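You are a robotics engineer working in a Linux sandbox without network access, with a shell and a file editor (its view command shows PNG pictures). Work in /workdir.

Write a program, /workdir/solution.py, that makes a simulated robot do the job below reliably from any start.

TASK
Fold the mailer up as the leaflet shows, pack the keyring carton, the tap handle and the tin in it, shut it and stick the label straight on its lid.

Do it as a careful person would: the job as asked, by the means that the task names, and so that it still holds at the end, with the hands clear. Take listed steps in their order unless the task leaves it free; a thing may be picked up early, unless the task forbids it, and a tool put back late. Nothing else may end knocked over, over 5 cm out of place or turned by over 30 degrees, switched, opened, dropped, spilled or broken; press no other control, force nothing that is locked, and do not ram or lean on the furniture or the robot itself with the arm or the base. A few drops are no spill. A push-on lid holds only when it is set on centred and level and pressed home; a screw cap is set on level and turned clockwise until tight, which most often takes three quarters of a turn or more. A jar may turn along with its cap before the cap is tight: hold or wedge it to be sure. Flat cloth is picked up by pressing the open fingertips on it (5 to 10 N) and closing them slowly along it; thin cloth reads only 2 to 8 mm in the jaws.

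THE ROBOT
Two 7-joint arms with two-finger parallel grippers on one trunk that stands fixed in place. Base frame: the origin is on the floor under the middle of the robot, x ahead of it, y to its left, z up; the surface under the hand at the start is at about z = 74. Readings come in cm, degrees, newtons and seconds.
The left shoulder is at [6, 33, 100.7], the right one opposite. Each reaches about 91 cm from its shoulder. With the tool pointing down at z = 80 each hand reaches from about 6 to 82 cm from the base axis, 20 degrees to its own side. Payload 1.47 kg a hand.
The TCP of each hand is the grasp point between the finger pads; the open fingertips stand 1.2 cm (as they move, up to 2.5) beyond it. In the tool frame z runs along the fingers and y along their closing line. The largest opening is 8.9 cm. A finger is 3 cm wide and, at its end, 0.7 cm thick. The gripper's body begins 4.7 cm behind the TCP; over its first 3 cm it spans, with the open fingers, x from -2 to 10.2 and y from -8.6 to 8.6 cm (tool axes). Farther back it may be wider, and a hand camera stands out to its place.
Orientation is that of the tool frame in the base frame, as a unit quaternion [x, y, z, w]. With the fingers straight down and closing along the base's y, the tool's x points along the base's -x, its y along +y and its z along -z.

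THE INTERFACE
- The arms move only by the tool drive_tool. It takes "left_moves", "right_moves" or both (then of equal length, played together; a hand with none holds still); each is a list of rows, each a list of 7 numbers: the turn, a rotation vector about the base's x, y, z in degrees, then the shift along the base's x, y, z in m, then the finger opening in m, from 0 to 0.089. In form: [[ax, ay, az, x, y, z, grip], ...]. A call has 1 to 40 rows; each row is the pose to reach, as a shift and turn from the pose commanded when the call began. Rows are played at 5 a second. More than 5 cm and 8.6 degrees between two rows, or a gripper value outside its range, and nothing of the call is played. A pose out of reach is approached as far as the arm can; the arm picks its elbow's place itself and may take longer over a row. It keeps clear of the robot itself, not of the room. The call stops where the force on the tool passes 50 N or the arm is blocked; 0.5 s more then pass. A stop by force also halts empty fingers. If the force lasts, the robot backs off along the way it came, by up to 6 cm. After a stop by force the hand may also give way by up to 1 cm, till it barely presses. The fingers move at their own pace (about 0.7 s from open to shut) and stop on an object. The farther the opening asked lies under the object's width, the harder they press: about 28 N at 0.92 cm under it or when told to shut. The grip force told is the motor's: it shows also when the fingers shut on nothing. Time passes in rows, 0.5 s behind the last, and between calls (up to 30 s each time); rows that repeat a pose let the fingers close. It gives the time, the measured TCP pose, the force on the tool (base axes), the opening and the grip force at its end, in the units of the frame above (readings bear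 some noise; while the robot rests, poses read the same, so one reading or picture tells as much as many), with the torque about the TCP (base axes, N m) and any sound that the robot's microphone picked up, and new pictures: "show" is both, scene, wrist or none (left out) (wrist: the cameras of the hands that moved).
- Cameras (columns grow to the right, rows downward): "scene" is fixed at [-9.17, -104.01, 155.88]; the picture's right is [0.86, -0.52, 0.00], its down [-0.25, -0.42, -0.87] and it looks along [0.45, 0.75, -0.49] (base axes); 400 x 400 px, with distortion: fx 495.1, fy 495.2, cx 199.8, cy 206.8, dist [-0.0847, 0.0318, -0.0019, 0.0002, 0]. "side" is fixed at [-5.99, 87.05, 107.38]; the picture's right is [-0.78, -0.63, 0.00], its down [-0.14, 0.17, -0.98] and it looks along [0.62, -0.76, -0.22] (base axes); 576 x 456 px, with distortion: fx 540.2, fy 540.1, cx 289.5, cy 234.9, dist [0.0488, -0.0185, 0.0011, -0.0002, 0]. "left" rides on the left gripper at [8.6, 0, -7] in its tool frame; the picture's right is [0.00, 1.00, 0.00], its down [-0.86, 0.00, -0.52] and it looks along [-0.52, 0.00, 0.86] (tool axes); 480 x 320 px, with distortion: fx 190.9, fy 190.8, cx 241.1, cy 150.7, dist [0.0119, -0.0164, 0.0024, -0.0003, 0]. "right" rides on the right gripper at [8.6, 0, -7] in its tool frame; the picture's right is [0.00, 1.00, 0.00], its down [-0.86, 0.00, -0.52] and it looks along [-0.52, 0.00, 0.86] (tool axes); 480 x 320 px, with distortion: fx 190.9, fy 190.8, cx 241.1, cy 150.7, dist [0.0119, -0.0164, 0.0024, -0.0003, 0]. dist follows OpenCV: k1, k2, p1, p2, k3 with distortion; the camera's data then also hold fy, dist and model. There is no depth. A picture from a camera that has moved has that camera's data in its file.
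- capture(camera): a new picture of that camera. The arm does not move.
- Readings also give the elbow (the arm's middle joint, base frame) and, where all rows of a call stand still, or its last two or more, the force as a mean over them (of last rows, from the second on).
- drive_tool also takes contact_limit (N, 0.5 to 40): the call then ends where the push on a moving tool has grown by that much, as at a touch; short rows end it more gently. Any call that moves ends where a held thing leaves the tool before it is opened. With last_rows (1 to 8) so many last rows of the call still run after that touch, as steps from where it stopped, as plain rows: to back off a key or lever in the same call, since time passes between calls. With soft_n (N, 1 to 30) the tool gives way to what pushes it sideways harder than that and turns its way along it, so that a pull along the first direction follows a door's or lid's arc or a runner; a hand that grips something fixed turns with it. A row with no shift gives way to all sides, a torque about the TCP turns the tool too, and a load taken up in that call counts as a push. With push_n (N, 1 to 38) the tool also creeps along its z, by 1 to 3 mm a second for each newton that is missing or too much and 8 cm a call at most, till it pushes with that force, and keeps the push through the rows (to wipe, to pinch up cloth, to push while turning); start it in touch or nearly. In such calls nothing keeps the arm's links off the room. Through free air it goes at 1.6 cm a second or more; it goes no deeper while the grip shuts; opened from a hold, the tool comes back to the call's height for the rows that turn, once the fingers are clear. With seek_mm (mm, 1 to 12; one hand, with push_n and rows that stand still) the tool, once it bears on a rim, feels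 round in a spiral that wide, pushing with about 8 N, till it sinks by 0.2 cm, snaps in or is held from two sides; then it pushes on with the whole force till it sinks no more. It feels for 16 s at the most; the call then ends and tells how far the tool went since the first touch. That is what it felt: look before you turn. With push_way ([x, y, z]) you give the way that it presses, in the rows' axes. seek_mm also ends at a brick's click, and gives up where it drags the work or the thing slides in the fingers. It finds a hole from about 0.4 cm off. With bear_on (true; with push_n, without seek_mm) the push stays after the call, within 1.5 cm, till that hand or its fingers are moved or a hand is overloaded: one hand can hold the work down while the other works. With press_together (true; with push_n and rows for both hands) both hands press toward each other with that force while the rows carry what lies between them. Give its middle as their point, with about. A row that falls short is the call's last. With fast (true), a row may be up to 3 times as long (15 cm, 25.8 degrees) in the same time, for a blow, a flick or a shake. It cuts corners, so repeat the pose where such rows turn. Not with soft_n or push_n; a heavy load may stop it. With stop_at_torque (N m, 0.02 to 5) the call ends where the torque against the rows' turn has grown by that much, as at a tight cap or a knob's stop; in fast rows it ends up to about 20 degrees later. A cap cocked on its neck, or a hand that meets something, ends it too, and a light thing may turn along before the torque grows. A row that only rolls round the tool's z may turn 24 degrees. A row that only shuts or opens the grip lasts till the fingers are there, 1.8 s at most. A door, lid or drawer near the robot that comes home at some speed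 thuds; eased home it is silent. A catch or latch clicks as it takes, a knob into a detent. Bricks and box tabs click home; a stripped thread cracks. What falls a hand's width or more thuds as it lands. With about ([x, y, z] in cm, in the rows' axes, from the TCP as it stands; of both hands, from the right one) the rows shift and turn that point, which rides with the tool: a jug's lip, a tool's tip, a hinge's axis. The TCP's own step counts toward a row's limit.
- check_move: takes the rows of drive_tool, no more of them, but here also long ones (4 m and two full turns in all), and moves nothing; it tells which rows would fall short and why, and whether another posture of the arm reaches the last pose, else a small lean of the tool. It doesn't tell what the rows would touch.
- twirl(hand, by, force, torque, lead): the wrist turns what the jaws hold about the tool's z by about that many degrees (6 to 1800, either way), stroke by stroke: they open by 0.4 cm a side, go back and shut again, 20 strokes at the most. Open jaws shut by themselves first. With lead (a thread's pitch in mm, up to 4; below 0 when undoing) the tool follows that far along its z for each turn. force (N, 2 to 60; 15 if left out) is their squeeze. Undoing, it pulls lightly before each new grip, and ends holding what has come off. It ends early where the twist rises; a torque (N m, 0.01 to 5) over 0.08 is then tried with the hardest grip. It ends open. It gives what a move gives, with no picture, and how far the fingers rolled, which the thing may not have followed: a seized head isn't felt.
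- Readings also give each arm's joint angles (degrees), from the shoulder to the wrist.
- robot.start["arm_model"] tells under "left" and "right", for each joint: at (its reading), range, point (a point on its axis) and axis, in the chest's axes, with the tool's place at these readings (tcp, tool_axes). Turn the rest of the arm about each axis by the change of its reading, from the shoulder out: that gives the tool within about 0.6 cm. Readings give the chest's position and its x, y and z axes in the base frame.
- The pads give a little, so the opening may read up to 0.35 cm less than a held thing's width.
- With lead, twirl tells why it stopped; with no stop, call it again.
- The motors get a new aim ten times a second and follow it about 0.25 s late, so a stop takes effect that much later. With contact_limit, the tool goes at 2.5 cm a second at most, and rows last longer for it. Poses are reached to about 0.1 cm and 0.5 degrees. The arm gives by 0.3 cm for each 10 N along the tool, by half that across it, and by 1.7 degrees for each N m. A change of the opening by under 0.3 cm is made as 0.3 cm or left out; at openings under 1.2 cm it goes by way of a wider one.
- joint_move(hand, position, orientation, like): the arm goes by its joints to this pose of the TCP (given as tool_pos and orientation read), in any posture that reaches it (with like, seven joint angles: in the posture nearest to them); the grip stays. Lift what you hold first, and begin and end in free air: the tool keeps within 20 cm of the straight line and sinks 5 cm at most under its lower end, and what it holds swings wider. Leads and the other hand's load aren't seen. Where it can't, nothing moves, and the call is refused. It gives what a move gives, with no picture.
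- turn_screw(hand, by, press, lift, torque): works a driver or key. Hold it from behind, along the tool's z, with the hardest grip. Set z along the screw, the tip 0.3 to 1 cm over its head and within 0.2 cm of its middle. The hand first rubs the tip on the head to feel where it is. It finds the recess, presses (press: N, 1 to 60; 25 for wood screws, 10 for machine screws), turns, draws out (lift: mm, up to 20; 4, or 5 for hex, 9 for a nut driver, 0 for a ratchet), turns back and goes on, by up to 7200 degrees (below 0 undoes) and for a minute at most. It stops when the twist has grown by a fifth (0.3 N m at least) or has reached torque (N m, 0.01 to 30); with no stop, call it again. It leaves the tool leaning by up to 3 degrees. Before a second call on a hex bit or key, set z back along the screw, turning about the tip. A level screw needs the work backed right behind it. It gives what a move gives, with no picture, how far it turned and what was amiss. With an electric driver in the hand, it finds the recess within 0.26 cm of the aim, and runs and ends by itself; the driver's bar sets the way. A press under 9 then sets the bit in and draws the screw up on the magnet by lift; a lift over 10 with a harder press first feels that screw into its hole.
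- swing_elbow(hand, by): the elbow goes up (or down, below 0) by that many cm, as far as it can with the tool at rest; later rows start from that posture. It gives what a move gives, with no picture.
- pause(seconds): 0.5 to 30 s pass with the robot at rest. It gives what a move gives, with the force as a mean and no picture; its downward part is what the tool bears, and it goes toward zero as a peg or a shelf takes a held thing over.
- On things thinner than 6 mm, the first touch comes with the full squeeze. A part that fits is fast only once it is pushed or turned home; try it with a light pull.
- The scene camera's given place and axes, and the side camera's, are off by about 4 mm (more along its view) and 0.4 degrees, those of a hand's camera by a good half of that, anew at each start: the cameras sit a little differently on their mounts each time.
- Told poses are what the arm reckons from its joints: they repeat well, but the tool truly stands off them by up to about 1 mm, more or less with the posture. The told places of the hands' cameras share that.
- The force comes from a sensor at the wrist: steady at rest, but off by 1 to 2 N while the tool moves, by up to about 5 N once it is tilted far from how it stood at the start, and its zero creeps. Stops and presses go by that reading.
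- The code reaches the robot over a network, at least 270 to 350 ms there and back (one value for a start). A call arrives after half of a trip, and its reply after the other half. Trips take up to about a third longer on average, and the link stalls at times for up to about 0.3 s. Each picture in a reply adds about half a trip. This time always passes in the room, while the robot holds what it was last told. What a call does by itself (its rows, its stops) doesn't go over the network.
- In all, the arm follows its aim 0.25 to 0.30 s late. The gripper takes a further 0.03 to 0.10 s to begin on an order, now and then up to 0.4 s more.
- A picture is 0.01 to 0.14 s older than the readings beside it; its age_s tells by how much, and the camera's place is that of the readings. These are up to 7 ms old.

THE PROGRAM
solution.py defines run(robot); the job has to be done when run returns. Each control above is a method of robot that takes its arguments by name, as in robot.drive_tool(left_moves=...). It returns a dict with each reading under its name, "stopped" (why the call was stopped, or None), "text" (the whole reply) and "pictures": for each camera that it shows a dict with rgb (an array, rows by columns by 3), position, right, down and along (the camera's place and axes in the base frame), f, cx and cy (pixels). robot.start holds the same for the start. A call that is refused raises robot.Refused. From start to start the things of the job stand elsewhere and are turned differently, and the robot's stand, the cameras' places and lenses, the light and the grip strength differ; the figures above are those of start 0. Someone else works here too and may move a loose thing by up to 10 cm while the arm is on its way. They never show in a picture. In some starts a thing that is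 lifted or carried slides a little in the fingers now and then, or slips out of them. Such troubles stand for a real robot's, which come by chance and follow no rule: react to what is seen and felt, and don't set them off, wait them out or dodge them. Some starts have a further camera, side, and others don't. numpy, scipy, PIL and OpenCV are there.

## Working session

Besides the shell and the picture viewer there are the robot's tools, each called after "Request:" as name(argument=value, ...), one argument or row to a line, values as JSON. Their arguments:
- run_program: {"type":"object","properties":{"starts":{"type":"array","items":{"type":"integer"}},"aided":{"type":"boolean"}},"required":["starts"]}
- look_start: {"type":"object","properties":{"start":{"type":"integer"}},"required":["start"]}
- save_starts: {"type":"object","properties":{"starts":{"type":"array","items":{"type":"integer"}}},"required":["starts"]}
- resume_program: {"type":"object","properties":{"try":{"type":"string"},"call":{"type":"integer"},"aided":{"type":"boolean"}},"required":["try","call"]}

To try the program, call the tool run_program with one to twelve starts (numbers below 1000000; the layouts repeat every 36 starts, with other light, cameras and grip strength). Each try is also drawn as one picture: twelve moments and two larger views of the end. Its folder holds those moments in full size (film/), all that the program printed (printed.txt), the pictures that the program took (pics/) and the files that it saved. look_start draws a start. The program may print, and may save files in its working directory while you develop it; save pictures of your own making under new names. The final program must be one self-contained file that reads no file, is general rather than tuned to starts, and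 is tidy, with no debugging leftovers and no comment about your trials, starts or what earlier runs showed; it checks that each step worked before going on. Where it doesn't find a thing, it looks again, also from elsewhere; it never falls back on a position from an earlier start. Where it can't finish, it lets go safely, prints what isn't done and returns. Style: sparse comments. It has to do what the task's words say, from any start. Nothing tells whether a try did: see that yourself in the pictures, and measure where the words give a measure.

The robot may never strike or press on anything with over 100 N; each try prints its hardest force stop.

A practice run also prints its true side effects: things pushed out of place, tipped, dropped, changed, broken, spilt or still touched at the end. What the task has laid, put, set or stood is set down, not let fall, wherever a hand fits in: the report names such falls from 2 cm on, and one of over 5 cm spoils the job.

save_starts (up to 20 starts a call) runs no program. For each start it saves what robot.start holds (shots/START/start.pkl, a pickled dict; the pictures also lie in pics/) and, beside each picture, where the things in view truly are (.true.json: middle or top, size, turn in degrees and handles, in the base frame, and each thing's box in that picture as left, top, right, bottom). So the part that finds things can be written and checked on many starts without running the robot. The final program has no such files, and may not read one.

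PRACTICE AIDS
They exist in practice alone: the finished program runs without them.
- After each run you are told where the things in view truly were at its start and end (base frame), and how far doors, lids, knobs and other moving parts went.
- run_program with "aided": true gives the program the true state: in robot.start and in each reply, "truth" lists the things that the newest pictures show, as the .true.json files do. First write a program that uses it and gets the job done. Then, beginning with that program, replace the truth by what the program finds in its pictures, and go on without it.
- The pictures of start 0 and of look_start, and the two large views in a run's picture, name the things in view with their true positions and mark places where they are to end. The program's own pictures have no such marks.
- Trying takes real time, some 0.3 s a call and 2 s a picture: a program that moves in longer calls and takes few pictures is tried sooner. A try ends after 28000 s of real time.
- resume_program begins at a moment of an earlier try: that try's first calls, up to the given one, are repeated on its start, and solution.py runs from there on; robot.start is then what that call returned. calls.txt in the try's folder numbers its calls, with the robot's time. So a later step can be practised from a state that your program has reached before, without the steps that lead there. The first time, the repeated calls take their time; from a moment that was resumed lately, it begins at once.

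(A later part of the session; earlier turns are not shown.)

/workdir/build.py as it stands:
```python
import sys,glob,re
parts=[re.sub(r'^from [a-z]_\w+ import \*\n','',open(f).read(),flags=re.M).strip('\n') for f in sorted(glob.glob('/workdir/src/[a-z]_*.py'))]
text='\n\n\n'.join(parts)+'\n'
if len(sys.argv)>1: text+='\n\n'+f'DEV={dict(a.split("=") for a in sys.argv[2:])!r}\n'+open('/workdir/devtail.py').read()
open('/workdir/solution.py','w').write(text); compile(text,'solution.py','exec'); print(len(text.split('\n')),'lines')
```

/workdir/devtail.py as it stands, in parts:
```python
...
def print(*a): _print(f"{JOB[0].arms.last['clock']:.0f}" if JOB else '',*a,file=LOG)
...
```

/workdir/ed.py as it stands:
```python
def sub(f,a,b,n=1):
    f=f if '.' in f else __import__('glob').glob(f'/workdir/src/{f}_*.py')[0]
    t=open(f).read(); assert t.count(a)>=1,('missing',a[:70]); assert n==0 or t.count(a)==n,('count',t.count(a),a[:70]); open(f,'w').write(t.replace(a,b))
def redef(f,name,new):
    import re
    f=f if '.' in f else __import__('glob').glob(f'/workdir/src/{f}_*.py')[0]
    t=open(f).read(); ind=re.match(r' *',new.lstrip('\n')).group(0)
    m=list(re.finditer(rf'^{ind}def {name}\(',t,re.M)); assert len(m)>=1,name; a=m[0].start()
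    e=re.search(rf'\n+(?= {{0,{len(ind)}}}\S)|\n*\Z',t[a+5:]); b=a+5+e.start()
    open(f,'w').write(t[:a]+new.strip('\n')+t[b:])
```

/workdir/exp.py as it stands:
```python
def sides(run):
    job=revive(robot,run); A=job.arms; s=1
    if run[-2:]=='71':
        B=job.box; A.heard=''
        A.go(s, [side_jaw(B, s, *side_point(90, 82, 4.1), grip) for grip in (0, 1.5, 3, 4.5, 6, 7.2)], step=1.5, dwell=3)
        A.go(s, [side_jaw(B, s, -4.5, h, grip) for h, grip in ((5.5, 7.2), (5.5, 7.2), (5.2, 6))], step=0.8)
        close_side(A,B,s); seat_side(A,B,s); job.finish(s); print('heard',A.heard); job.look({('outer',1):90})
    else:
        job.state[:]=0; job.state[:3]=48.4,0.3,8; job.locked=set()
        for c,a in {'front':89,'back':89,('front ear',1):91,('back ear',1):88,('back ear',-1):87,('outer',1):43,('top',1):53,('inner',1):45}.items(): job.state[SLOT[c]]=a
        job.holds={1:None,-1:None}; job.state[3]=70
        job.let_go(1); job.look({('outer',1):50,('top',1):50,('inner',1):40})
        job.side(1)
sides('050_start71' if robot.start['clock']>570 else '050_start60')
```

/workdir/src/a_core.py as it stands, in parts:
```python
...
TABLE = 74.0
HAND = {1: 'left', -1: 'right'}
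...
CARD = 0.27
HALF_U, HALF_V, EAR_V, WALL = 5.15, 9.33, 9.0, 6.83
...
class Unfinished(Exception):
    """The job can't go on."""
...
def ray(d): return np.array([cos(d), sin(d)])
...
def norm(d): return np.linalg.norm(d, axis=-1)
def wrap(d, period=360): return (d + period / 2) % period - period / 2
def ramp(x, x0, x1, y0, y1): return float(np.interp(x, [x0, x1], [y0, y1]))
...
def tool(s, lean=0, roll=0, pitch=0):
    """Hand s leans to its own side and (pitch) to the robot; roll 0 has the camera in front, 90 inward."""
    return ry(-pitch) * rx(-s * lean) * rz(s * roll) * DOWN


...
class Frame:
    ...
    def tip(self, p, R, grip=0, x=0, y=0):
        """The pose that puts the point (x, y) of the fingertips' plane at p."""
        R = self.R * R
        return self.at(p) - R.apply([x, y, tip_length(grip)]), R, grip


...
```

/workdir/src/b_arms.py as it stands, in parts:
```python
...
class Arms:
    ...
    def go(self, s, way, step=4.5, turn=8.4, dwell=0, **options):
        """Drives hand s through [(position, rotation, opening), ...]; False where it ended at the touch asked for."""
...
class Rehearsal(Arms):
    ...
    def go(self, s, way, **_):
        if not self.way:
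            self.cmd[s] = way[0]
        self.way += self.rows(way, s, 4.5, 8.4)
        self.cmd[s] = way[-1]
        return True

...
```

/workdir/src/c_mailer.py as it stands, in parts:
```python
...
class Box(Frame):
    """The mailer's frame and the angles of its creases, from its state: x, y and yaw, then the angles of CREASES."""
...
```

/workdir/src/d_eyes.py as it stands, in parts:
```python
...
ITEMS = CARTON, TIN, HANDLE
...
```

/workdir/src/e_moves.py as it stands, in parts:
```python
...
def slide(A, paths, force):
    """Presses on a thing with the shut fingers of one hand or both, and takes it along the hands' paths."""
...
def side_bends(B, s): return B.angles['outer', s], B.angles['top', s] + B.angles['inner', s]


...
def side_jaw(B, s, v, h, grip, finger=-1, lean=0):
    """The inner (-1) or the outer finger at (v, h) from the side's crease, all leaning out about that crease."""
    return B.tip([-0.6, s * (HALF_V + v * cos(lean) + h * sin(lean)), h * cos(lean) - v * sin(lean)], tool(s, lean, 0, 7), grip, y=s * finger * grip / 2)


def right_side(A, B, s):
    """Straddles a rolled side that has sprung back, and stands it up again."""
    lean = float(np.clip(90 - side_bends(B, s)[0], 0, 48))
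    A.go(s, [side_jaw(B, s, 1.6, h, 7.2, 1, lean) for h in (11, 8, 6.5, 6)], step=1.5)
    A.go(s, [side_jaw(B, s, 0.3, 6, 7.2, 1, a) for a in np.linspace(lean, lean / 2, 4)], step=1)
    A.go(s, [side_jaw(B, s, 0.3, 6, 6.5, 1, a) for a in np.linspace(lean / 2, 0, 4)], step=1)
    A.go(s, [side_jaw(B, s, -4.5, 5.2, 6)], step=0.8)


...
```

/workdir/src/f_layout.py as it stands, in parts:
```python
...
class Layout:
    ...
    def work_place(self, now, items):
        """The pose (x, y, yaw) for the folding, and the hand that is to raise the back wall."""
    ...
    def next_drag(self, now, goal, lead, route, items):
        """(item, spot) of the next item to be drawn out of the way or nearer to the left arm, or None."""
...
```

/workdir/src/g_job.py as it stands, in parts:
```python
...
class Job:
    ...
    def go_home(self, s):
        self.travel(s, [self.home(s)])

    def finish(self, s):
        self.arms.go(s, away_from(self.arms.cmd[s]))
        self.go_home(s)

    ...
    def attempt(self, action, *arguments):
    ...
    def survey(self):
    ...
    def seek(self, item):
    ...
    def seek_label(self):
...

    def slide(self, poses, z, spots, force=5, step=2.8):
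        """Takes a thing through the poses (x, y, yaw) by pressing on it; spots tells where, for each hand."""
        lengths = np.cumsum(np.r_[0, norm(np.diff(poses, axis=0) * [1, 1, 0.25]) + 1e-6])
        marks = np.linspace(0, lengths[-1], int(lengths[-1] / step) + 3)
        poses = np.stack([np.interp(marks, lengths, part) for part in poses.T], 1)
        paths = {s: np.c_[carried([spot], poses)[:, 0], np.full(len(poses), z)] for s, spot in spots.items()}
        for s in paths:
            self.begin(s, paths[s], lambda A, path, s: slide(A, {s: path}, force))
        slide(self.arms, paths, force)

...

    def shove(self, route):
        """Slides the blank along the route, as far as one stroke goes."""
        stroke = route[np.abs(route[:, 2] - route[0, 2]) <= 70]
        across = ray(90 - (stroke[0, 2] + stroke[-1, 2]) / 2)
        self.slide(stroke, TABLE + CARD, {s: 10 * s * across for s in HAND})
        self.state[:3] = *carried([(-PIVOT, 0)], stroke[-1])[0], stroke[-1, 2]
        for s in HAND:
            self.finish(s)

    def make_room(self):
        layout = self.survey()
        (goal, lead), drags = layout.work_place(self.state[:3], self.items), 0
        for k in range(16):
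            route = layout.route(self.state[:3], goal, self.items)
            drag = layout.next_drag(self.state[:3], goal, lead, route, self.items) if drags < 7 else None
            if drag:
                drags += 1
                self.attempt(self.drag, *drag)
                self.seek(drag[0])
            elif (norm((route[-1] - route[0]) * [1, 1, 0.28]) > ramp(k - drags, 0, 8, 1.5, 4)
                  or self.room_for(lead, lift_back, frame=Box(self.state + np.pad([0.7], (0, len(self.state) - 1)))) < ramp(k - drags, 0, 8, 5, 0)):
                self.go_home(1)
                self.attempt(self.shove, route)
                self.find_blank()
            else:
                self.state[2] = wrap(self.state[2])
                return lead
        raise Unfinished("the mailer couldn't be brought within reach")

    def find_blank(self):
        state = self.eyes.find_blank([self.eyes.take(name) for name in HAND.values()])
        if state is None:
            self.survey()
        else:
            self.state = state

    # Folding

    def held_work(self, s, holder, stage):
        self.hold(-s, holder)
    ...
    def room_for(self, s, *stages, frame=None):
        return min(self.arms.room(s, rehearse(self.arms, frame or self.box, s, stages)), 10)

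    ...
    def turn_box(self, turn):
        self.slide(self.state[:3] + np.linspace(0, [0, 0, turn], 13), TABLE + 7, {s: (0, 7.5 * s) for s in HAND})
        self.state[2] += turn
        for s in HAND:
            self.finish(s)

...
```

```bash
cd /workdir && ls runs | sed 's/_.*//' | sort | uniq -c | awk '$1>4'; for r in $(ls runs | sed 's/_.*//' | sort | uniq -c | awk '$1>5{print $2}'); do stat -c '%w %y %n' runs/${r}_*/ | awk '{print substr($2,1,8),substr($5,1,8),$7}' | sort; done | head -30; nproc
```

```text
      6 014
      5 048
      5 049
      5 050
      5 051
19:29:51 19:30:59 runs/014_start97/
19:29:52 19:30:54 runs/014_start0/
19:29:52 19:31:04 runs/014_start61/
19:29:53 19:30:44 runs/014_start36/
19:30:15 19:31:25 runs/014_start25/
19:30:17 19:30:35 runs/014_start72/
2
```

```bash
cd /workdir && for r in 049 050 051; do for d in runs/${r}_*/; do echo $(stat -c '%w' $d | cut -c12-19) $(stat -c '%w' $d/log.txt | cut -c12-19) $(stat -c '%y' $d/log.txt | cut -c12-19) $(tail -1 $d/calls.txt | cut -d' ' -f1,2) $d; done | sort; done
```

```text
00:03:42 00:03:44 00:42:33 552 956.0 runs/049_start14/
00:03:42 00:03:44 00:53:01 613 1071.2 runs/049_start1/
00:03:43 00:03:44 00:20:34 197 394.6 runs/049_start24/
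00:03:43 00:03:44 00:22:54 210 425.7 runs/049_start0/
00:04:13 00:04:15 00:20:18 201 419.0 runs/049_start3/
01:12:49 01:12:51 01:40:52 383 749.0 runs/050_start71/
01:12:50 01:12:51 01:27:54 239 469.6 runs/050_start39/
01:12:50 01:12:51 01:28:58 284 553.8 runs/050_start45/
01:12:50 01:12:51 01:36:29 297 612.7 runs/050_start36/
01:13:30 01:13:32 01:35:24 273 560.1 runs/050_start60/
02:08:20 02:08:22 02:13:34 103 156.7 runs/051_start132/
02:08:23 02:08:25 02:13:33 103 157.4 runs/051_start60/
02:08:23 02:08:25 02:13:34 103 151.2 runs/051_start168/
02:08:24 02:08:25 02:13:57 111 177.6 runs/051_start24/
02:08:59 02:09:00 02:10:09 20 34.2 runs/051_start96/
```

```bash
cd /workdir
python3 - <<'E'
from ed import *
redef('e','right_side','''def right_side(A, B, s):
    """Straddles a rolled side that has sprung back, and stands it up again."""
    lean = float(np.clip(90 - side_bends(B, s)[0], 0, 48))
    A.go(s, [side_jaw(B, s, 1, h, 5.2, 1, lean) for h in (11, 8, 6.5, 5.8)], step=1.5)
    A.go(s, [side_jaw(B, s, 0.4, 5.6, 5.2, 1, a) for a in np.linspace(lean, 0, 8)], step=1)
''')
sub('g','def slide(self, poses, z, spots, force=5, step=2.8):','def slide(self, poses, z, spots, force, step):')
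redef('g','shove','''    def shove(self, route):
        """Slides the blank along the route, as far as one stroke goes. The fingers slip, so they go farther than it."""
        way = route - route[0]
        stroke = route[0] + 1.35 * way[np.minimum.accumulate((np.abs(way[:, 2]) <= 52) & (norm(way[:, :2]) <= 18))]
        across = ray(90 - (stroke[0, 2] + stroke[-1, 2]) / 2)
        self.slide(stroke, TABLE + CARD, {s: 10 * s * across for s in HAND}, 22, 2.5)
        for s in HAND:
            self.finish(s)
''')
redef('g','make_room','''    def make_room(self):
        """Brings the blank and the items to where the folding can be done; returns the hand that is to lead."""
        layout = self.survey()
        (goal, lead), drags, nudges = layout.work_place(self.state[:3], self.items), 0, 0
        fresh = None
        for _ in range(36):
            route = layout.route(self.state[:3], goal, self.items)
            drag = layout.next_drag(self.state[:3], goal, lead, route, self.items) if drags < 9 else None
            left = norm((route[-1] - route[0]) * [1, 1, 0.28])
            if drag:
                if fresh is drag[0]:
                    drags += 1
                    self.attempt(self.drag, *drag)
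                fresh = drag[0]
                self.seek(fresh)
            elif left > ramp(nudges, 0, 5, 1.5, 4) or self.reach_spare(lead) < ramp(nudges, 0, 5, 5, 0):
                fresh, nudges = None, nudges + (left < 6)
                self.go_home(1)
                self.attempt(self.shove, route)
                self.find_blank()
            else:
                self.state[2] = wrap(self.state[2])
                return lead
        raise Unfinished("the mailer couldn't be brought within reach")

    def reach_spare(self, lead):
        farther = self.state.copy()
        farther[0] += 0.7
        return self.room_for(lead, lift_back, frame=Box(farther))
''')
sub('g','TABLE + 7, {s: (0, 7.5 * s) for s in HAND})','TABLE + 7, {s: (0, 8 * s) for s in HAND}, 8, 1.4)')
sub('g',"self.slide(self.state[:3] + np.linspace(0, [0, 0, turn], 13)","self.slide(self.state[:3] + np.linspace(0, [0, 0, 1.2 * turn], 13)")
E
cat > exp2.py <<'E'
import os,time
job=Job(robot); print('wall',time.strftime('%X'))
layout=job.survey(); goal,lead=layout.work_place(job.state[:3],job.items)
for item in ITEMS: job.seek(item)
job.go_home(1); job.seek_label(); print('wall',time.strftime('%X'))
E
python3 build.py dev resume=exp.py snap=right_side,close_side
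```

```text
1902 lines
```

Request:
resume_program(
  try="runs/050_start60",
  call=273,
  aided=true,
)

```text
start 60: the program ran to its end; ended at 631 s after 50 calls; force stops 0; side effects: so box front is still touched; picture: runs/057_start60/film.png
truly, at the start (base frame, cm): mailer middle [46.1, 0.5, 74.1], turned -88.0 degrees; keyring carton middle [74.3, 19.4, 74.8], turned -31.0 degrees; mailer inside top [46.5, 0.5, 74.3], turned -88.0 degrees; tap handle middle [49.0, 35.2, 74.9], turned 17.0 degrees; tin middle [56.3, 21.4, 74.9], turned 36.0 degrees; label middle [60.1, -34.8, 81.6], turned -126.0 degrees; mailer right outer wall middle [46.6, -12.2, 74.1], turned to -0.0 degrees (shut 90.0, open 0.0); mailer right wall top middle [46.7, -16.0, 74.1], turned to -0.0 degrees (shut 90.0, open 0.0); mailer right front ear middle [38.1, -11.1, 74.1], turned to -0.0 degrees (shut 90.0, open 0.0); mailer right back ear middle [54.9, -10.4, 74.1], turned to 0.0 degrees (shut 90.0, open 0.0); mailer right inner wall middle [46.9, -19.6, 74.1], turned to -0.0 degrees (shut 90.0, open 0.0); mailer front wall middle [37.6, 0.2, 74.1], turned to -0.0 degrees (shut 90.0, open 0.0); mailer back wall middle [54.6, 0.8, 74.1], turned to -0.0 degrees (shut 90.0, open 0.0); mailer right lid wing middle [63.4, -9.5, 74.1], turned to 0.0 degrees (shut 90.0, open 0.0); mailer lid middle [63.0, 1.2, 74.1], turned to -0.0 degrees (shut 90.0, open 0.0); mailer left front ear middle [37.2, 11.4, 74.1], turned to -0.0 degrees (shut 90.0, open 0.0)
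truly, at the end (base frame, cm): mailer middle [48.3, 0.2, 74.1], turned -82.0 degrees; keyring carton middle [67.3, 23.9, 74.8], turned -31.0 degrees; mailer inside top [48.7, 0.2, 74.3], turned -82.0 degrees; tap handle middle [49.0, 35.2, 74.9], turned 17.0 degrees; tin middle [56.8, 28.4, 74.9], turned 36.0 degrees; label middle [60.1, -34.8, 81.6], turned -126.0 degrees; mailer front wall middle [43.1, -0.5, 77.5], turned to 89.0 degrees (shut 90.0, open 0.0); mailer right front ear middle [44.7, -11.7, 77.4], turned to 0.0 degrees (shut 90.0, open 0.0); mailer right back ear middle [52.4, -8.5, 77.4], turned to 87.2 degrees (shut 90.0, open 0.0); mailer right outer wall middle [50.0, -12.5, 74.2], turned to 0.1 degrees (shut 90.0, open 0.0); mailer back wall middle [53.4, 0.9, 77.6], turned to 90.3 degrees (shut 90.0, open 0.0); mailer lid middle [53.4, 0.9, 85.9], turned to -0.8 degrees (shut 90.0, open 0.0); mailer right lid wing middle [54.8, -9.7, 85.9], turned to 0.9 degrees (shut 90.0, open 0.0); mailer right wall top middle [50.5, -16.2, 74.2], turned to -0.2 degrees (shut 90.0, open 0.0); mailer left front ear middle [44.2, 8.6, 77.4], turned to 91.3 degrees (shut 90.0, open 0.0); mailer left back ear middle [49.9, 9.5, 77.4], turned to 88.3 degrees (shut 90.0, open 0.0)
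truly, parts that move: mailer right outer wall turns from 90 (shut) to 0 (open) degrees: -0 at the start, -0 to 0.1 on the way, 0.1 at the end; mailer right wall top turns from 90 (shut) to 0 (open) degrees: -0 at the start, -0.2 to -0 on the way, -0.2 at the end; mailer right front ear turns from 90 (shut) to 0 (open) degrees: -0 at the start, -0 to -0 on the way, 0 at the end; mailer right back ear turns from 90 (shut) to 0 (open) degrees: 0 at the start, 0 to 87.3 on the way, 87.2 at the end; mailer right inner wall turns from 90 (shut) to 0 (open) degrees: -0 at the start, -0 to 0.2 on the way, 0.2 at the end; mailer front wall turns from 90 (shut) to 0 (open) degrees: -0 at the start, -0 to 90.2 on the way, 89 at the end; mailer back wall turns from 90 (shut) to 0 (open) degrees: -0 at the start, -0 to 91.8 on the way, 90.3 at the end; mailer right lid wing turns from 90 (shut) to 0 (open) degrees: 0 at the start, 0 to 1 on the way, 0.9 at the end
630 LOOK @48.2,0.0,8 q0.83 LOW=38? LWT=51? LIW=49?
```

```bash
cd /workdir; cut -c1-600 $(ls -d runs/*_start60 | tail -1)/log.txt | sed -E 's/(\[[^]]*\]) \[[^]]*\]/\1/g'; python3 build.py dev resume=exp2.py items=0
```

```text
561 LOOK @47.9,0.2,8 q0.90 err -0.2,-0.2,0.2 LOW=42 LWT=50(53) LIW=48
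572   hold_front R 0,0,4g0.3 -3,-2,17g0.3
572 LOOK @47.9,0.0,8 q0.85 FW=88
588   right_side L 1,0,2 [LOW46 LWT64] 1,13,4g6.1 [LOW82 LWT7 LIW107 LBE139]
608   close_side L 1,6,11g6.1 [BW92 LOW81 LWT21 LIW94 LBE134] 1,-2,13g5.7 [BW91 LOW80 LWT17 LIW99 LBE128] 1,-2,14g5.7 [LOW79 LWT16 LIW100 LBE121] 1,-1,14g5.7 [LOW79 LWT16 LIW101 LBE119] 1,-1,14g5.7 [BW91 LOW79 LWT16 LIW101 LBE118] 1,-1,13g5.6 [BW92 LOW79 LWT16 LIW102 LBE116] 1,-1,13g5.6 [BW92 LOW79 LWT16 LIW103 LBE114]
608   STOP stopped in row 4 (left hand): the held thing left the tool; the commanded pose is now the measured one
622   close_side L 0,0,0 [LOW51 LWT31 LIW68]
628   seat_side L 0,0,0 -4,6,23 0,0,0
630 LOOK @48.2,0.0,8 q0.83 LOW=38? LWT=51? LIW=49?
1902 lines
```

```bash
cd /workdir && python3 - <<'E'
from ed import *
redef('e','side_jaw','''def side_jaw(B, s, v, h, grip, finger=-1, lean=0):
    """The inner (-1) or the outer finger at (v, h) from the side's crease."""
    return B.tip([-0.6, s * (HALF_V + v), h], tool(s, lean, 0, 7), grip, y=s * finger * grip / 2)
''')
redef('e','right_side','''def right_side(A, B, s):
    """Stands a rolled side up again that has sprung back. Pressed too soon, its inner wall would catch on the ears."""
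    def at(outer, gap, r, tilt=24): return side_jaw(B, s, *(r * ray(outer) + gap * ray(outer - 90)), 5.2, 1, min(90 - outer + tilt, 56))
    outer = float(np.clip(side_bends(B, s)[0], 35, 90))
    A.go(s, [at(outer, 1, r) for r in (11, 8, 6.5, 5.7)], step=1.5)
    A.go(s, [at(a, 0.25, 5.6) for a in np.linspace(outer, 90, 8)], step=1, dwell=1)
    A.go(s, [at(90, 0.25, 5.6, tilt) for tilt in (16, 8, 0)], turn=4)
''')
E
python3 build.py dev resume=exp.py snap=right_side,close_side
```

```text
1904 lines
```

Request:
resume_program(
  try="runs/050_start60",
  call=273,
  aided=true,
)

```text
start 60: the program ran to its end; ended at 616 s after 39 calls; force stops 0; side effects: so box front is still touched; picture: runs/058_start60/film.png
truly, at the start (base frame, cm): mailer middle [46.1, 0.5, 74.1], turned -88.0 degrees; keyring carton middle [74.3, 19.4, 74.8], turned -31.0 degrees; mailer inside top [46.5, 0.5, 74.3], turned -88.0 degrees; tap handle middle [49.0, 35.2, 74.9], turned 17.0 degrees; tin middle [56.3, 21.4, 74.9], turned 36.0 degrees; label middle [60.1, -34.8, 81.6], turned -126.0 degrees; mailer right outer wall middle [46.6, -12.2, 74.1], turned to -0.0 degrees (shut 90.0, open 0.0); mailer right wall top middle [46.7, -16.0, 74.1], turned to -0.0 degrees (shut 90.0, open 0.0); mailer right front ear middle [38.1, -11.1, 74.1], turned to -0.0 degrees (shut 90.0, open 0.0); mailer right back ear middle [54.9, -10.4, 74.1], turned to 0.0 degrees (shut 90.0, open 0.0); mailer right inner wall middle [46.9, -19.6, 74.1], turned to -0.0 degrees (shut 90.0, open 0.0); mailer front wall middle [37.6, 0.2, 74.1], turned to -0.0 degrees (shut 90.0, open 0.0); mailer back wall middle [54.6, 0.8, 74.1], turned to -0.0 degrees (shut 90.0,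 open 0.0); mailer right lid wing middle [63.4, -9.5, 74.1], turned to 0.0 degrees (shut 90.0, open 0.0); mailer lid middle [63.0, 1.2, 74.1], turned to -0.0 degrees (shut 90.0, open 0.0); mailer left front ear middle [37.2, 11.4, 74.1], turned to -0.0 degrees (shut 90.0, open 0.0)
truly, at the end (base frame, cm): mailer middle [48.1, 0.3, 74.2], turned -82.0 degrees; keyring carton middle [67.3, 23.9, 74.8], turned -31.0 degrees; mailer inside top [48.5, 0.3, 74.3], turned -82.0 degrees; tap handle middle [49.0, 35.2, 74.9], turned 17.0 degrees; tin middle [56.8, 28.4, 74.9], turned 36.0 degrees; label middle [60.1, -34.8, 81.6], turned -126.0 degrees; mailer front wall middle [43.0, -0.5, 77.5], turned to 89.7 degrees (shut 90.0, open 0.0); mailer right front ear middle [44.6, -11.6, 77.4], turned to 0.0 degrees (shut 90.0, open 0.0); mailer right back ear middle [52.3, -8.3, 77.5], turned to 87.2 degrees (shut 90.0, open 0.0); mailer right outer wall middle [49.9, -12.3, 74.2], turned to 0.1 degrees (shut 90.0, open 0.0); mailer back wall middle [53.3, 1.0, 77.6], turned to 88.5 degrees (shut 90.0, open 0.0); mailer lid middle [53.5, 1.1, 85.9], turned to 0.1 degrees (shut 90.0, open 0.0); mailer right lid wing middle [55.0, -9.5, 85.9], turned to 0.9 degrees (shut 90.0, open 0.0); mailer right wall top middle [50.5, -16.0, 74.2], turned to -0.2 degrees (shut 90.0, open 0.0); mailer left front ear middle [43.9, 8.8, 77.4], turned to 89.5 degrees (shut 90.0, open 0.0); mailer left wall top middle [46.8, 9.2, 80.9], turned to 93.9 degrees (shut 90.0, open 0.0)
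truly, parts that move: mailer right outer wall turns from 90 (shut) to 0 (open) degrees: -0 at the start, -0 to 0.1 on the way, 0.1 at the end; mailer right wall top turns from 90 (shut) to 0 (open) degrees: -0 at the start, -0.2 to -0 on the way, -0.2 at the end; mailer right front ear turns from 90 (shut) to 0 (open) degrees: -0 at the start, -0 to -0 on the way, 0 at the end; mailer right back ear turns from 90 (shut) to 0 (open) degrees: 0 at the start, 0 to 87.3 on the way, 87.2 at the end; mailer right inner wall turns from 90 (shut) to 0 (open) degrees: -0 at the start, -0 to 0.2 on the way, 0.2 at the end; mailer front wall turns from 90 (shut) to 0 (open) degrees: -0 at the start, -0 to 89.9 on the way, 89.7 at the end; mailer back wall turns from 90 (shut) to 0 (open) degrees: -0 at the start, -0 to 88.5 on the way, 88.5 at the end; mailer right lid wing turns from 90 (shut) to 0 (open) degrees: 0 at the start, 0 to 1 on the way, 0.9 at the end
615 LOOK @48.1,0.1,8 q0.86 BW=90
```

```bash
cd /workdir; cut -c1-600 $(ls -d runs/*_start60 | tail -1)/log.txt | sed -E 's/(\[[^]]*\]) \[[^]]*\]/\1/g'; python3 build.py dev resume=exp2.py items=0
```

```text
561 LOOK @47.9,0.2,8 q0.90 err -0.2,-0.2,0.2 LOW=42 LWT=50(53) LIW=48
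572   hold_front R 0,0,3g0.3 -3,-2,16g0.3
572 LOOK @47.9,0.1,8 q0.85 FW=88
594   right_side L 0,0,2 [LWT60] 0,1,0 [LOW90] 0,4,1 [LOW90 LWT62]
606   close_side L 1,2,3 [LOW90 LWT87 LIW72] 1,3,5g1.9 [LOW90 LWT77 LIW94] 1,6,6g0.9 [LOW90 LWT70 LIW110] 1,0,0 [LOW90 LWT77 LIW103]
612   seat_side L 0,0,0 -3,4,19* 0,0,0
615 LOOK @48.1,0.1,8 q0.86 BW=90
1904 lines
```

```bash
cd /workdir
mkdir -p keep/v058 && cp src/*.py devtail.py keep/v058/; grep -n "^DEV" solution.py
```

```text
1760:DEV={'resume': 'exp2.py', 'items': '0'}
```

Request:
run_program(
  starts=[2,4,5,6,7,8,10,11,12,15,16,18],
  aided=true,
)

```text
start 2: the program ran to its end; ended at 43 s after 22 calls; force stops 0; side effects: none; picture: runs/059_start2/film.png
truly, at the start (base frame, cm): mailer middle [40.0, 12.0, 74.1], turned -119.0 degrees; keyring carton middle [64.0, 29.5, 74.8], turned -45.0 degrees; mailer inside top [40.4, 11.8, 74.3], turned -119.0 degrees; tap handle middle [33.8, 48.0, 74.9], turned -89.0 degrees; tin middle [57.4, 48.0, 74.9], turned -148.0 degrees; label middle [50.1, -28.0, 81.6], turned -70.0 degrees; mailer left inner wall middle [49.7, 29.7, 74.1], turned to -0.0 degrees (shut 90.0, open 0.0); mailer left wall top middle [47.9, 26.5, 74.1], turned to -0.0 degrees (shut 90.0, open 0.0); mailer left front ear middle [38.0, 26.0, 74.1], turned to -0.0 degrees (shut 90.0, open 0.0); mailer left outer wall middle [46.1, 23.2, 74.1], turned to -0.0 degrees (shut 90.0, open 0.0); mailer right back ear middle [42.0, -1.9, 74.1], turned to 0.0 degrees (shut 90.0, open 0.0); mailer right lid wing middle [49.7, -5.5, 74.1], turned to 0.0 degrees (shut 90.0, open 0.0); mailer back wall middle [47.5, 7.9, 74.1], turned to -0.0 degrees (shut 90.0, open 0.0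); mailer lid middle [54.9, 3.9, 74.1], turned to -0.0 degrees (shut 90.0, open 0.0); mailer right outer wall middle [33.9, 0.9, 74.1], turned to -0.0 degrees (shut 90.0, open 0.0); mailer left back ear middle [52.8, 17.9, 74.1], turned to 0.0 degrees (shut 90.0, open 0.0)
truly, at the end (base frame, cm): mailer middle [40.0, 12.0, 74.1], turned -119.0 degrees; keyring carton middle [64.0, 29.5, 74.8], turned -45.0 degrees; mailer inside top [40.4, 11.8, 74.3], turned -119.0 degrees; tap handle middle [33.8, 48.0, 74.9], turned -89.0 degrees; tin middle [57.4, 48.0, 74.9], turned -148.0 degrees; label middle [50.1, -28.0, 81.6], turned -70.0 degrees; label feeder middle [55.8, -25.9, 77.7], turned -70.0 degrees; mailer right lid wing middle [49.7, -5.5, 74.1], turned to 0.0 degrees (shut 90.0, open 0.0); mailer left wall top middle [47.9, 26.5, 74.1], turned to -0.0 degrees (shut 90.0, open 0.0); mailer left inner wall middle [49.7, 29.7, 74.1], turned to -0.0 degrees (shut 90.0, open 0.0); mailer left outer wall middle [46.1, 23.2, 74.1], turned to -0.0 degrees (shut 90.0, open 0.0); mailer left back ear middle [52.8, 17.9, 74.1], turned to 0.0 degrees (shut 90.0, open 0.0); mailer left front ear middle [38.0, 26.0, 74.1], turned to -0.0 degrees (shut 90.0, open 0.0); mailer right back ear middle [42.0, -1.9, 74.1], turned to 0.0 degrees (shut 90.0, open 0.0); mailer left lid wing middle [60.0, 13.3, 74.1], turned to 0.0 degrees (shut 90.0, open 0.0); mailer right inner wall middle [30.3, -5.6, 74.1], turned to -0.0 degrees (shut 90.0, open 0.0)
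truly, parts that move: mailer left inner wall turns from 90 (shut) to 0 (open) degrees: -0 at the start, -0 to -0 on the way, -0 at the end; mailer left wall top turns from 90 (shut) to 0 (open) degrees: -0 at the start, -0 to -0 on the way, -0 at the end; mailer left front ear turns from 90 (shut) to 0 (open) degrees: -0 at the start, -0 to -0 on the way, -0 at the end; mailer left outer wall turns from 90 (shut) to 0 (open) degrees: -0 at the start, -0 to -0 on the way, -0 at the end; mailer right back ear turns from 90 (shut) to 0 (open) degrees: 0 at the start, 0 to 0 on the way, 0 at the end; mailer right lid wing turns from 90 (shut) to 0 (open) degrees: 0 at the start, 0 to 0 on the way, 0 at the end; mailer back wall turns from 90 (shut) to 0 (open) degrees: -0 at the start, -0 to -0 on the way, -0 at the end; mailer lid turns from 90 (shut) to 0 (open) degrees: -0 at the start, -0 to -0 on the way, -0 at the end
42 wall 03:53:40

start 4: the program ran to its end; ended at 30 s after 18 calls; force stops 0; side effects: none; picture: runs/059_start4/film.png
truly, at the start (base frame, cm): mailer middle [51.0, -1.1, 74.1], turned -79.0 degrees; keyring carton middle [61.1, 38.3, 74.8], turned 94.0 degrees; mailer inside top [51.4, -1.0, 74.3], turned -79.0 degrees; tap handle middle [48.4, 38.0, 74.9], turned -110.0 degrees; tin middle [35.4, 27.7, 74.9], turned 90.0 degrees; label middle [54.0, -37.0, 81.6], turned -78.0 degrees; mailer left inner wall middle [47.3, 18.7, 74.1], turned to -0.0 degrees (shut 90.0, open 0.0); mailer left wall top middle [48.0, 15.2, 74.1], turned to -0.0 degrees (shut 90.0, open 0.0); mailer left outer wall middle [48.6, 11.5, 74.1], turned to -0.0 degrees (shut 90.0, open 0.0); mailer front wall middle [42.6, -2.6, 74.1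], turned to 0.0 degrees (shut 90.0, open 0.0); mailer left front ear middle [40.7, 8.5, 74.1], turned to -0.0 degrees (shut 90.0, open 0.0); mailer left back ear middle [57.2, 11.6, 74.1], turned to 0.0 degrees (shut 90.0, open 0.0); mailer right front ear middle [44.8, -13.7, 74.1], turned to -0.0 degrees (shut 90.0, open 0.0); mailer right outer wall middle [53.4, -13.6, 74.1], turned to -0.0 degrees (shut 90.0, open 0.0); mailer left lid wing middle [65.6, 12.6, 74.1], turned to 0.0 degrees (shut 90.0, open 0.0); mailer right wall top middle [54.1, -17.3, 74.1], turned to -0.0 degrees (shut 90.0, open 0.0)
truly, at the end (base frame, cm): mailer middle [51.0, -1.1, 74.1], turned -79.0 degrees; keyring carton middle [61.1, 38.3, 74.8], turned 94.0 degrees; mailer inside top [51.4, -1.0, 74.3], turned -79.0 degrees; tap handle middle [48.4, 38.0, 74.9], turned -110.0 degrees; tin middle [35.4, 27.7, 74.9], turned 90.0 degrees; label middle [54.0, -37.0, 81.6], turned -78.0 degrees; label feeder middle [60.0, -35.7, 77.7], turned -78.0 degrees; mailer right inner wall middle [54.7, -20.8, 74.1], turned to -0.0 degrees (shut 90.0, open 0.0); mailer right wall top middle [54.1, -17.3, 74.1], turned to -0.0 degrees (shut 90.0, open 0.0); mailer right outer wall middle [53.4, -13.6, 74.1], turned to -0.0 degrees (shut 90.0, open 0.0); mailer right front ear middle [44.8, -13.7, 74.1], turned to -0.0 degrees (shut 90.0, open 0.0); mailer left inner wall middle [47.3, 18.7, 74.1], turned to -0.0 degrees (shut 90.0, open 0.0); mailer left wall top middle [48.0, 15.2, 74.1], turned to -0.0 degrees (shut 90.0, open 0.0); mailer right back ear middle [61.3, -10.6, 74.1], turned to 0.0 degrees (shut 90.0, open 0.0); mailer left outer wall middle [48.6, 11.5, 74.1], turned to -0.0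 degrees (shut 90.0, open 0.0); mailer left back ear middle [57.2, 11.6, 74.1], turned to 0.0 degrees (shut 90.0, open 0.0)
truly, parts that move: mailer left inner wall turns from 90 (shut) to 0 (open) degrees: -0 at the start, -0 to -0 on the way, -0 at the end; mailer left wall top turns from 90 (shut) to 0 (open) degrees: -0 at the start, -0 to -0 on the way, -0 at the end; mailer left outer wall turns from 90 (shut) to 0 (open) degrees: -0 at the start, -0 to -0 on the way, -0 at the end; mailer front wall turns from 90 (shut) to 0 (open) degrees: 0 at the start, 0 to 0 on the way, 0 at the end; mailer left front ear turns from 90 (shut) to 0 (open) degrees: -0 at the start, -0 to -0 on the way, -0 at the end; mailer left back ear turns from 90 (shut) to 0 (open) degrees: 0 at the start, 0 to 0 on the way, 0 at the end; mailer right front ear turns from 90 (shut) to 0 (open) degrees: -0 at the start, -0 to -0 on the way, -0 at the end; mailer right outer wall turns from 90 (shut) to 0 (open) degrees: -0 at the start, -0 to -0 on the way, -0 at the end
29 wall 03:53:52

start 5: the program ran to its end; ended at 33 s after 18 calls; force stops 0; side effects: none; picture: runs/059_start5/film.png
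truly, at the start (base frame, cm): mailer middle [53.9, 9.0, 74.1], turned -95.0 degrees; keyring carton middle [45.1, 40.4, 74.8], turned -98.0 degrees; mailer inside top [54.3, 9.0, 74.3], turned -95.0 degrees; tap handle middle [36.4, 26.4, 74.9], turned -68.0 degrees; tin middle [56.5, 41.8, 74.9], turned 4.0 degrees; label middle [60.4, -17.9, 81.6], turned -102.0 degrees; mailer right outer wall middle [52.8, -3.7, 74.1], turned to -0.0 degrees (shut 90.0, open 0.0); mailer right wall top middle [52.5, -7.4, 74.1], turned to -0.0 degrees (shut 90.0, open 0.0); mailer right back ear middle [61.3, -2.9, 74.1], turned to 0.0 degrees (shut 90.0, open 0.0); mailer right front ear middle [44.5, -1.5, 74.1], turned to -0.0 degrees (shut 90.0, open 0.0); mailer right inner wall middle [52.1, -11.0, 74.1], turned to -0.0 degrees (shut 90.0, open 0.0); mailer back wall middle [62.4, 8.3, 74.1], turned to -0.0 degrees (shut 90.0, open 0.0); mailer front wall middle [45.4, 9.8, 74.1], turned to 0.0 degrees (shut 90.0, open 0.0); mailer right lid wing middle [69.8, -3.1, 74.1], turned to 0.0 degrees (shut 90.0, open 0.0); label feeder middle [66.4, -19.2, 77.7], turned -102.0 degrees; mailer left front ear middle [46.5, 21.0, 74.1], turned to -0.0 degrees (shut 90.0, open 0.0)
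truly, at the end (base frame, cm): mailer middle [53.9, 9.0, 74.1], turned -95.0 degrees; keyring carton middle [45.1, 40.4, 74.8], turned -98.0 degrees; mailer inside top [54.3, 9.0, 74.3], turned -95.0 degrees; tap handle middle [36.4, 26.4, 74.9], turned -68.0 degrees; tin middle [56.5, 41.8, 74.9], turned 4.0 degrees; label middle [60.4, -17.9, 81.6], turned -102.0 degrees; label feeder middle [66.4, -19.2, 77.7], turned -102.0 degrees; mailer right inner wall middle [52.1, -11.0, 74.1], turned to -0.0 degrees (shut 90.0, open 0.0); mailer right wall top middle [52.5, -7.4, 74.1], turned to -0.0 degrees (shut 90.0, open 0.0); mailer right back ear middle [61.3, -2.9, 74.1], turned to 0.0 degrees (shut 90.0, open 0.0); mailer right outer wall middle [52.8, -3.7, 74.1], turned to -0.0 degrees (shut 90.0, open 0.0); mailer right lid wing middle [69.8, -3.1, 74.1], turned to 0.0 degrees (shut 90.0, open 0.0); mailer right front ear middle [44.5, -1.5, 74.1], turned to -0.0 degrees (shut 90.0, open 0.0); mailer left wall top middle [55.3, 25.4, 74.1], turned to -0.0 degrees (shut 90.0, open 0.0); mailer left inner wall middle [55.7, 29.1, 74.1], turned to -0.0 degrees (shut 90.0, open 0.0); mailer left outer wall middle [55.0, 21.7, 74.1], turned to -0.0 degrees (shut 90.0, open 0.0)
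truly, parts that move: mailer right outer wall turns from 90 (shut) to 0 (open) degrees: -0 at the start, -0 to -0 on the way, -0 at the end; mailer right wall top turns from 90 (shut) to 0 (open) degrees: -0 at the start, -0 to -0 on the way, -0 at the end; mailer right back ear turns from 90 (shut) to 0 (open) degrees: 0 at the start, 0 to 0 on the way, 0 at the end; mailer right front ear turns from 90 (shut) to 0 (open) degrees: -0 at the start, -0 to -0 on the way, -0 at the end; mailer right inner wall turns from 90 (shut) to 0 (open) degrees: -0 at the start, -0 to -0 on the way, -0 at the end; mailer back wall turns from 90 (shut) to 0 (open) degrees: -0 at the start, -0 to -0 on the way, -0 at the end; mailer front wall turns from 90 (shut) to 0 (open) degrees: 0 at the start, 0 to 0 on the way, 0 at the end; mailer right lid wing turns from 90 (shut) to 0 (open) degrees: 0 at the start, 0 to 0 on the way, 0 at the end
33 wall 03:53:25

start 6: the program ran to its end; ended at 31 s after 18 calls; force stops 0; side effects: none; picture: runs/059_start6/film.png
truly, at the start (base frame, cm): mailer middle [55.8, -6.6, 74.1], turned -59.0 degrees; keyring carton middle [67.0, 23.9, 74.8], turned 77.0 degrees; mailer inside top [56.2, -6.3, 74.3], turned -59.0 degrees; tap handle middle [55.5, 22.9, 74.9], turned 61.0 degrees; tin middle [81.8, 26.1, 74.9], turned 96.0 degrees; label middle [71.0, -33.9, 81.6], turned -89.0 degrees; mailer front wall middle [48.6, -11.0, 74.1], turned to 0.0 degrees (shut 90.0, open 0.0); mailer left inner wall middle [45.4, 10.6, 74.1], turned to -0.0 degrees (shut 90.0, open 0.0); mailer right front ear middle [54.5, -20.5, 74.1], turned to -0.0 degrees (shut 90.0, open 0.0); mailer left wall top middle [47.3, 7.5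, 74.1], turned to -0.0 degrees (shut 90.0, open 0.0); mailer left front ear middle [42.8, -1.3, 74.1], turned to -0.0 degrees (shut 90.0, open 0.0); mailer left outer wall middle [49.2, 4.3, 74.1], turned to -0.0 degrees (shut 90.0, open 0.0); mailer right outer wall middle [62.5, -17.4, 74.1], turned to -0.0 degrees (shut 90.0, open 0.0); mailer left back ear middle [57.2, 7.4, 74.1], turned to 0.0 degrees (shut 90.0, open 0.0); mailer right wall top middle [64.4, -20.6, 74.1], turned to -0.0 degrees (shut 90.0, open 0.0); mailer right inner wall middle [66.3, -23.7, 74.1], turned to -0.0 degrees (shut 90.0, open 0.0)
truly, at the end (base frame, cm): mailer middle [55.8, -6.6, 74.1], turned -59.0 degrees; keyring carton middle [67.0, 23.9, 74.8], turned 77.0 degrees; mailer inside top [56.2, -6.3, 74.3], turned -59.0 degrees; tap handle middle [55.5, 22.9, 74.9], turned 61.0 degrees; tin middle [81.8, 26.1, 74.9], turned 96.0 degrees; label middle [71.0, -33.9, 81.6], turned -89.0 degrees; label feeder middle [77.1, -33.8, 77.7], turned -89.0 degrees; mailer right inner wall middle [66.3, -23.7, 74.1], turned to -0.0 degrees (shut 90.0, open 0.0); mailer right wall top middle [64.4, -20.6, 74.1], turned to -0.0 degrees (shut 90.0, open 0.0); mailer right outer wall middle [62.5, -17.4, 74.1], turned to -0.0 degrees (shut 90.0, open 0.0); mailer right front ear middle [54.5, -20.5, 74.1], turned to -0.0 degrees (shut 90.0, open 0.0); mailer right back ear middle [68.9, -11.8, 74.1], turned to 0.0 degrees (shut 90.0, open 0.0); mailer front wall middle [48.6, -11.0, 74.1], turned to 0.0 degrees (shut 90.0, open 0.0); mailer right lid wing middle [75.8, -6.9, 74.1], turned to 0.0 degrees (shut 90.0, open 0.0); mailer left inner wall middle [45.4, 10.6, 74.1], turned to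 -0.0 degrees (shut 90.0, open 0.0); mailer left wall top middle [47.3, 7.5, 74.1], turned to -0.0 degrees (shut 90.0, open 0.0)
truly, parts that move: mailer front wall turns from 90 (shut) to 0 (open) degrees: 0 at the start, 0 to 0 on the way, 0 at the end; mailer left inner wall turns from 90 (shut) to 0 (open) degrees: -0 at the start, -0 to -0 on the way, -0 at the end; mailer right front ear turns from 90 (shut) to 0 (open) degrees: -0 at the start, -0 to -0 on the way, -0 at the end; mailer left wall top turns from 90 (shut) to 0 (open) degrees: -0 at the start, -0 to -0 on the way, -0 at the end; mailer left front ear turns from 90 (shut) to 0 (open) degrees: -0 at the start, -0 to -0 on the way, -0 at the end; mailer left outer wall turns from 90 (shut) to 0 (open) degrees: -0 at the start, -0 to -0 on the way, -0 at the end; mailer right outer wall turns from 90 (shut) to 0 (open) degrees: -0 at the start, -0 to -0 on the way, -0 at the end; mailer left back ear turns from 90 (shut) to 0 (open) degrees: 0 at the start, 0 to 0 on the way, 0 at the end
30 wall 03:53:23

start 7: the program ran to its end; ended at 36 s after 24 calls; force stops 0; side effects: none; picture: runs/059_start7/film.png
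truly, at the start (base frame, cm): mailer middle [53.5, -7.3, 74.1], turned -83.0 degrees; keyring carton middle [70.0, 27.2, 74.8], turned -178.0 degrees; mailer inside top [53.9, -7.3, 74.3], turned -83.0 degrees; tap handle middle [60.5, 17.7, 74.9], turned 100.0 degrees; tin middle [52.2, 26.8, 74.9], turned -50.0 degrees; label middle [48.7, -45.7, 81.6], turned -60.0 degrees; mailer left inner wall middle [51.2, 12.7, 74.1], turned to -0.0 degrees (shut 90.0, open 0.0); mailer left wall top middle [51.6, 9.1, 74.1], turned to -0.0 degrees (shut 90.0, open 0.0); mailer right front ear middle [46.5, -19.5, 74.1], turned to -0.0 degrees (shut 90.0, open 0.0); mailer left front ear middle [43.9, 2.9, 74.1], turned to -0.0 degrees (shut 90.0, open 0.0); mailer left outer wall middle [52.1, 5.3, 74.1], turned to -0.0 degrees (shut 90.0, open 0.0); mailer front wall middle [45.1, -8.3, 74.1], turned to 0.0 degrees (shut 90.0, open 0.0); mailer right outer wall middle [55.0, -20.0, 74.1], turned to -0.0 degrees (shut 90.0, open 0.0); mailer right wall top middle [55.4, -23.7, 74.1], turned to -0.0 degrees (shut 90.0, open 0.0); mailer right inner wall middle [55.9, -27.3, 74.1], turned to -0.0 degrees (shut 90.0, open 0.0); mailer left back ear middle [60.6, 4.8, 74.1], turned to 0.0 degrees (shut 90.0, open 0.0)
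truly, at the end (base frame, cm): mailer middle [53.5, -7.3, 74.1], turned -83.0 degrees; keyring carton middle [70.0, 27.2, 74.8], turned -178.0 degrees; mailer inside top [53.9, -7.3, 74.3], turned -83.0 degrees; tap handle middle [60.5, 17.7, 74.9], turned 100.0 degrees; tin middle [52.2, 26.8, 74.9], turned -50.0 degrees; label middle [48.7, -45.7, 81.6], turned -60.0 degrees; label feeder middle [54.0, -42.6, 77.7], turned -60.0 degrees; mailer right inner wall middle [55.9, -27.3, 74.1], turned to -0.0 degrees (shut 90.0, open 0.0); mailer right wall top middle [55.4, -23.7, 74.1], turned to -0.0 degrees (shut 90.0, open 0.0); mailer right front ear middle [46.5, -19.5, 74.1], turned to -0.0 degrees (shut 90.0, open 0.0); mailer right outer wall middle [55.0, -20.0, 74.1], turned to -0.0 degrees (shut 90.0, open 0.0); mailer left inner wall middle [51.2, 12.7, 74.1], turned to -0.0 degrees (shut 90.0, open 0.0); mailer left wall top middle [51.6, 9.1, 74.1], turned to -0.0 degrees (shut 90.0, open 0.0); mailer left outer wall middle [52.1, 5.3, 74.1], turned to -0.0 degrees (shut 90.0, open 0.0); mailer right back ear middle [63.2, -17.5, 74.1], turned to 0.0 degrees (shut 90.0, open 0.0); mailer left back ear middle [60.6, 4.8, 74.1], turned to 0.0 degrees (shut 90.0, open 0.0)
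truly, parts that move: mailer left inner wall turns from 90 (shut) to 0 (open) degrees: -0 at the start, -0 to -0 on the way, -0 at the end; mailer left wall top turns from 90 (shut) to 0 (open) degrees: -0 at the start, -0 to -0 on the way, -0 at the end; mailer right front ear turns from 90 (shut) to 0 (open) degrees: -0 at the start, -0 to -0 on the way, -0 at the end; mailer left front ear turns from 90 (shut) to 0 (open) degrees: -0 at the start, -0 to -0 on the way, -0 at the end; mailer left outer wall turns from 90 (shut) to 0 (open) degrees: -0 at the start, -0 to -0 on the way, -0 at the end; mailer front wall turns from 90 (shut) to 0 (open) degrees: 0 at the start, 0 to 0 on the way, 0 at the end; mailer right outer wall turns from 90 (shut) to 0 (open) degrees: -0 at the start, -0 to -0 on the way, -0 at the end; mailer right wall top turns from 90 (shut) to 0 (open) degrees: -0 at the start, -0 to -0 on the way, -0 at the end
35 wall 03:54:25

start 8: the program ran to its end; ended at 31 s after 18 calls; force stops 0; side effects: none; picture: runs/059_start8/film.png
truly, at the start (base frame, cm): mailer middle [52.8, 5.1, 74.1], turned -121.0 degrees; keyring carton middle [45.3, 33.2, 74.8], turned 26.0 degrees; mailer inside top [53.2, 4.9, 74.3], turned -121.0 degrees; tap handle middle [35.3, 21.1, 74.9], turned 70.0 degrees; tin middle [55.1, 40.8, 74.9], turned -163.0 degrees; label middle [63.2, -29.9, 81.6], turned -125.0 degrees; mailer right inner wall middle [42.5, -12.1, 74.1], turned to -0.0 degrees (shut 90.0, open 0.0); mailer right wall top middle [44.4, -9.0, 74.1], turned to -0.0 degrees (shut 90.0, open 0.0); mailer right outer wall middle [46.3, -5.8, 74.1], turned to -0.0 degrees (shut 90.0, open 0.0); mailer right back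 ear middle [54.3, -8.8, 74.1], turned to 0.0 degrees (shut 90.0, open 0.0); mailer right front ear middle [39.9, -0.2, 74.1], turned to -0.0 degrees (shut 90.0, open 0.0); mailer right lid wing middle [61.9, -12.7, 74.1], turned to 0.0 degrees (shut 90.0, open 0.0); mailer back wall middle [60.2, 0.8, 74.1], turned to -0.0 degrees (shut 90.0, open 0.0); mailer front wall middle [45.5, 9.5, 74.1], turned to 0.0 degrees (shut 90.0, open 0.0); mailer lid middle [67.4, -3.5, 74.1], turned to -0.0 degrees (shut 90.0, open 0.0); mailer left front ear middle [51.4, 19.1, 74.1], turned to -0.0 degrees (shut 90.0, open 0.0)
truly, at the end (base frame, cm): mailer middle [52.8, 5.1, 74.1], turned -121.0 degrees; keyring carton middle [45.3, 33.2, 74.8], turned 26.0 degrees; mailer inside top [53.2, 4.9, 74.3], turned -121.0 degrees; tap handle middle [35.3, 21.1, 74.9], turned 70.0 degrees; tin middle [55.1, 40.8, 74.9], turned -163.0 degrees; label middle [63.2, -29.9, 81.6], turned -125.0 degrees; label feeder middle [68.2, -33.4, 77.7], turned -125.0 degrees; mailer right lid wing middle [61.9, -12.7, 74.1], turned to 0.0 degrees (shut 90.0, open 0.0); mailer right back ear middle [54.3, -8.8, 74.1], turned to 0.0 degrees (shut 90.0, open 0.0); mailer left front ear middle [51.4, 19.1, 74.1], turned to -0.0 degrees (shut 90.0, open 0.0); mailer right inner wall middle [42.5, -12.1, 74.1], turned to -0.0 degrees (shut 90.0, open 0.0); mailer tuck flap middle [74.3, -7.7, 74.1], turned to -0.0 degrees (shut 90.0, open 0.0); mailer left wall top middle [61.3, 19.3, 74.1], turned to -0.0 degrees (shut 90.0, open 0.0); mailer left inner wall middle [63.2, 22.4, 74.1], turned to -0.0 degrees (shut 90.0, open 0.0); mailer left outer wall middle [59.4, 16.1, 74.1], turned to -0.0 degrees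 (shut 90.0, open 0.0); mailer right wall top middle [44.4, -9.0, 74.1], turned to -0.0 degrees (shut 90.0, open 0.0)
truly, parts that move: mailer right inner wall turns from 90 (shut) to 0 (open) degrees: -0 at the start, -0 to -0 on the way, -0 at the end; mailer right wall top turns from 90 (shut) to 0 (open) degrees: -0 at the start, -0 to -0 on the way, -0 at the end; mailer right outer wall turns from 90 (shut) to 0 (open) degrees: -0 at the start, -0 to -0 on the way, -0 at the end; mailer right back ear turns from 90 (shut) to 0 (open) degrees: 0 at the start, 0 to 0 on the way, 0 at the end; mailer right front ear turns from 90 (shut) to 0 (open) degrees: -0 at the start, -0 to -0 on the way, -0 at the end; mailer right lid wing turns from 90 (shut) to 0 (open) degrees: 0 at the start, 0 to 0 on the way, 0 at the end; mailer back wall turns from 90 (shut) to 0 (open) degrees: -0 at the start, -0 to -0 on the way, -0 at the end; mailer front wall turns from 90 (shut) to 0 (open) degrees: 0 at the start, 0 to 0 on the way, 0 at the end
30 wall 03:54:15

start 10: the program ran to its end; ended at 33 s after 20 calls; force stops 0; side effects: none; picture: runs/059_start10/film.png
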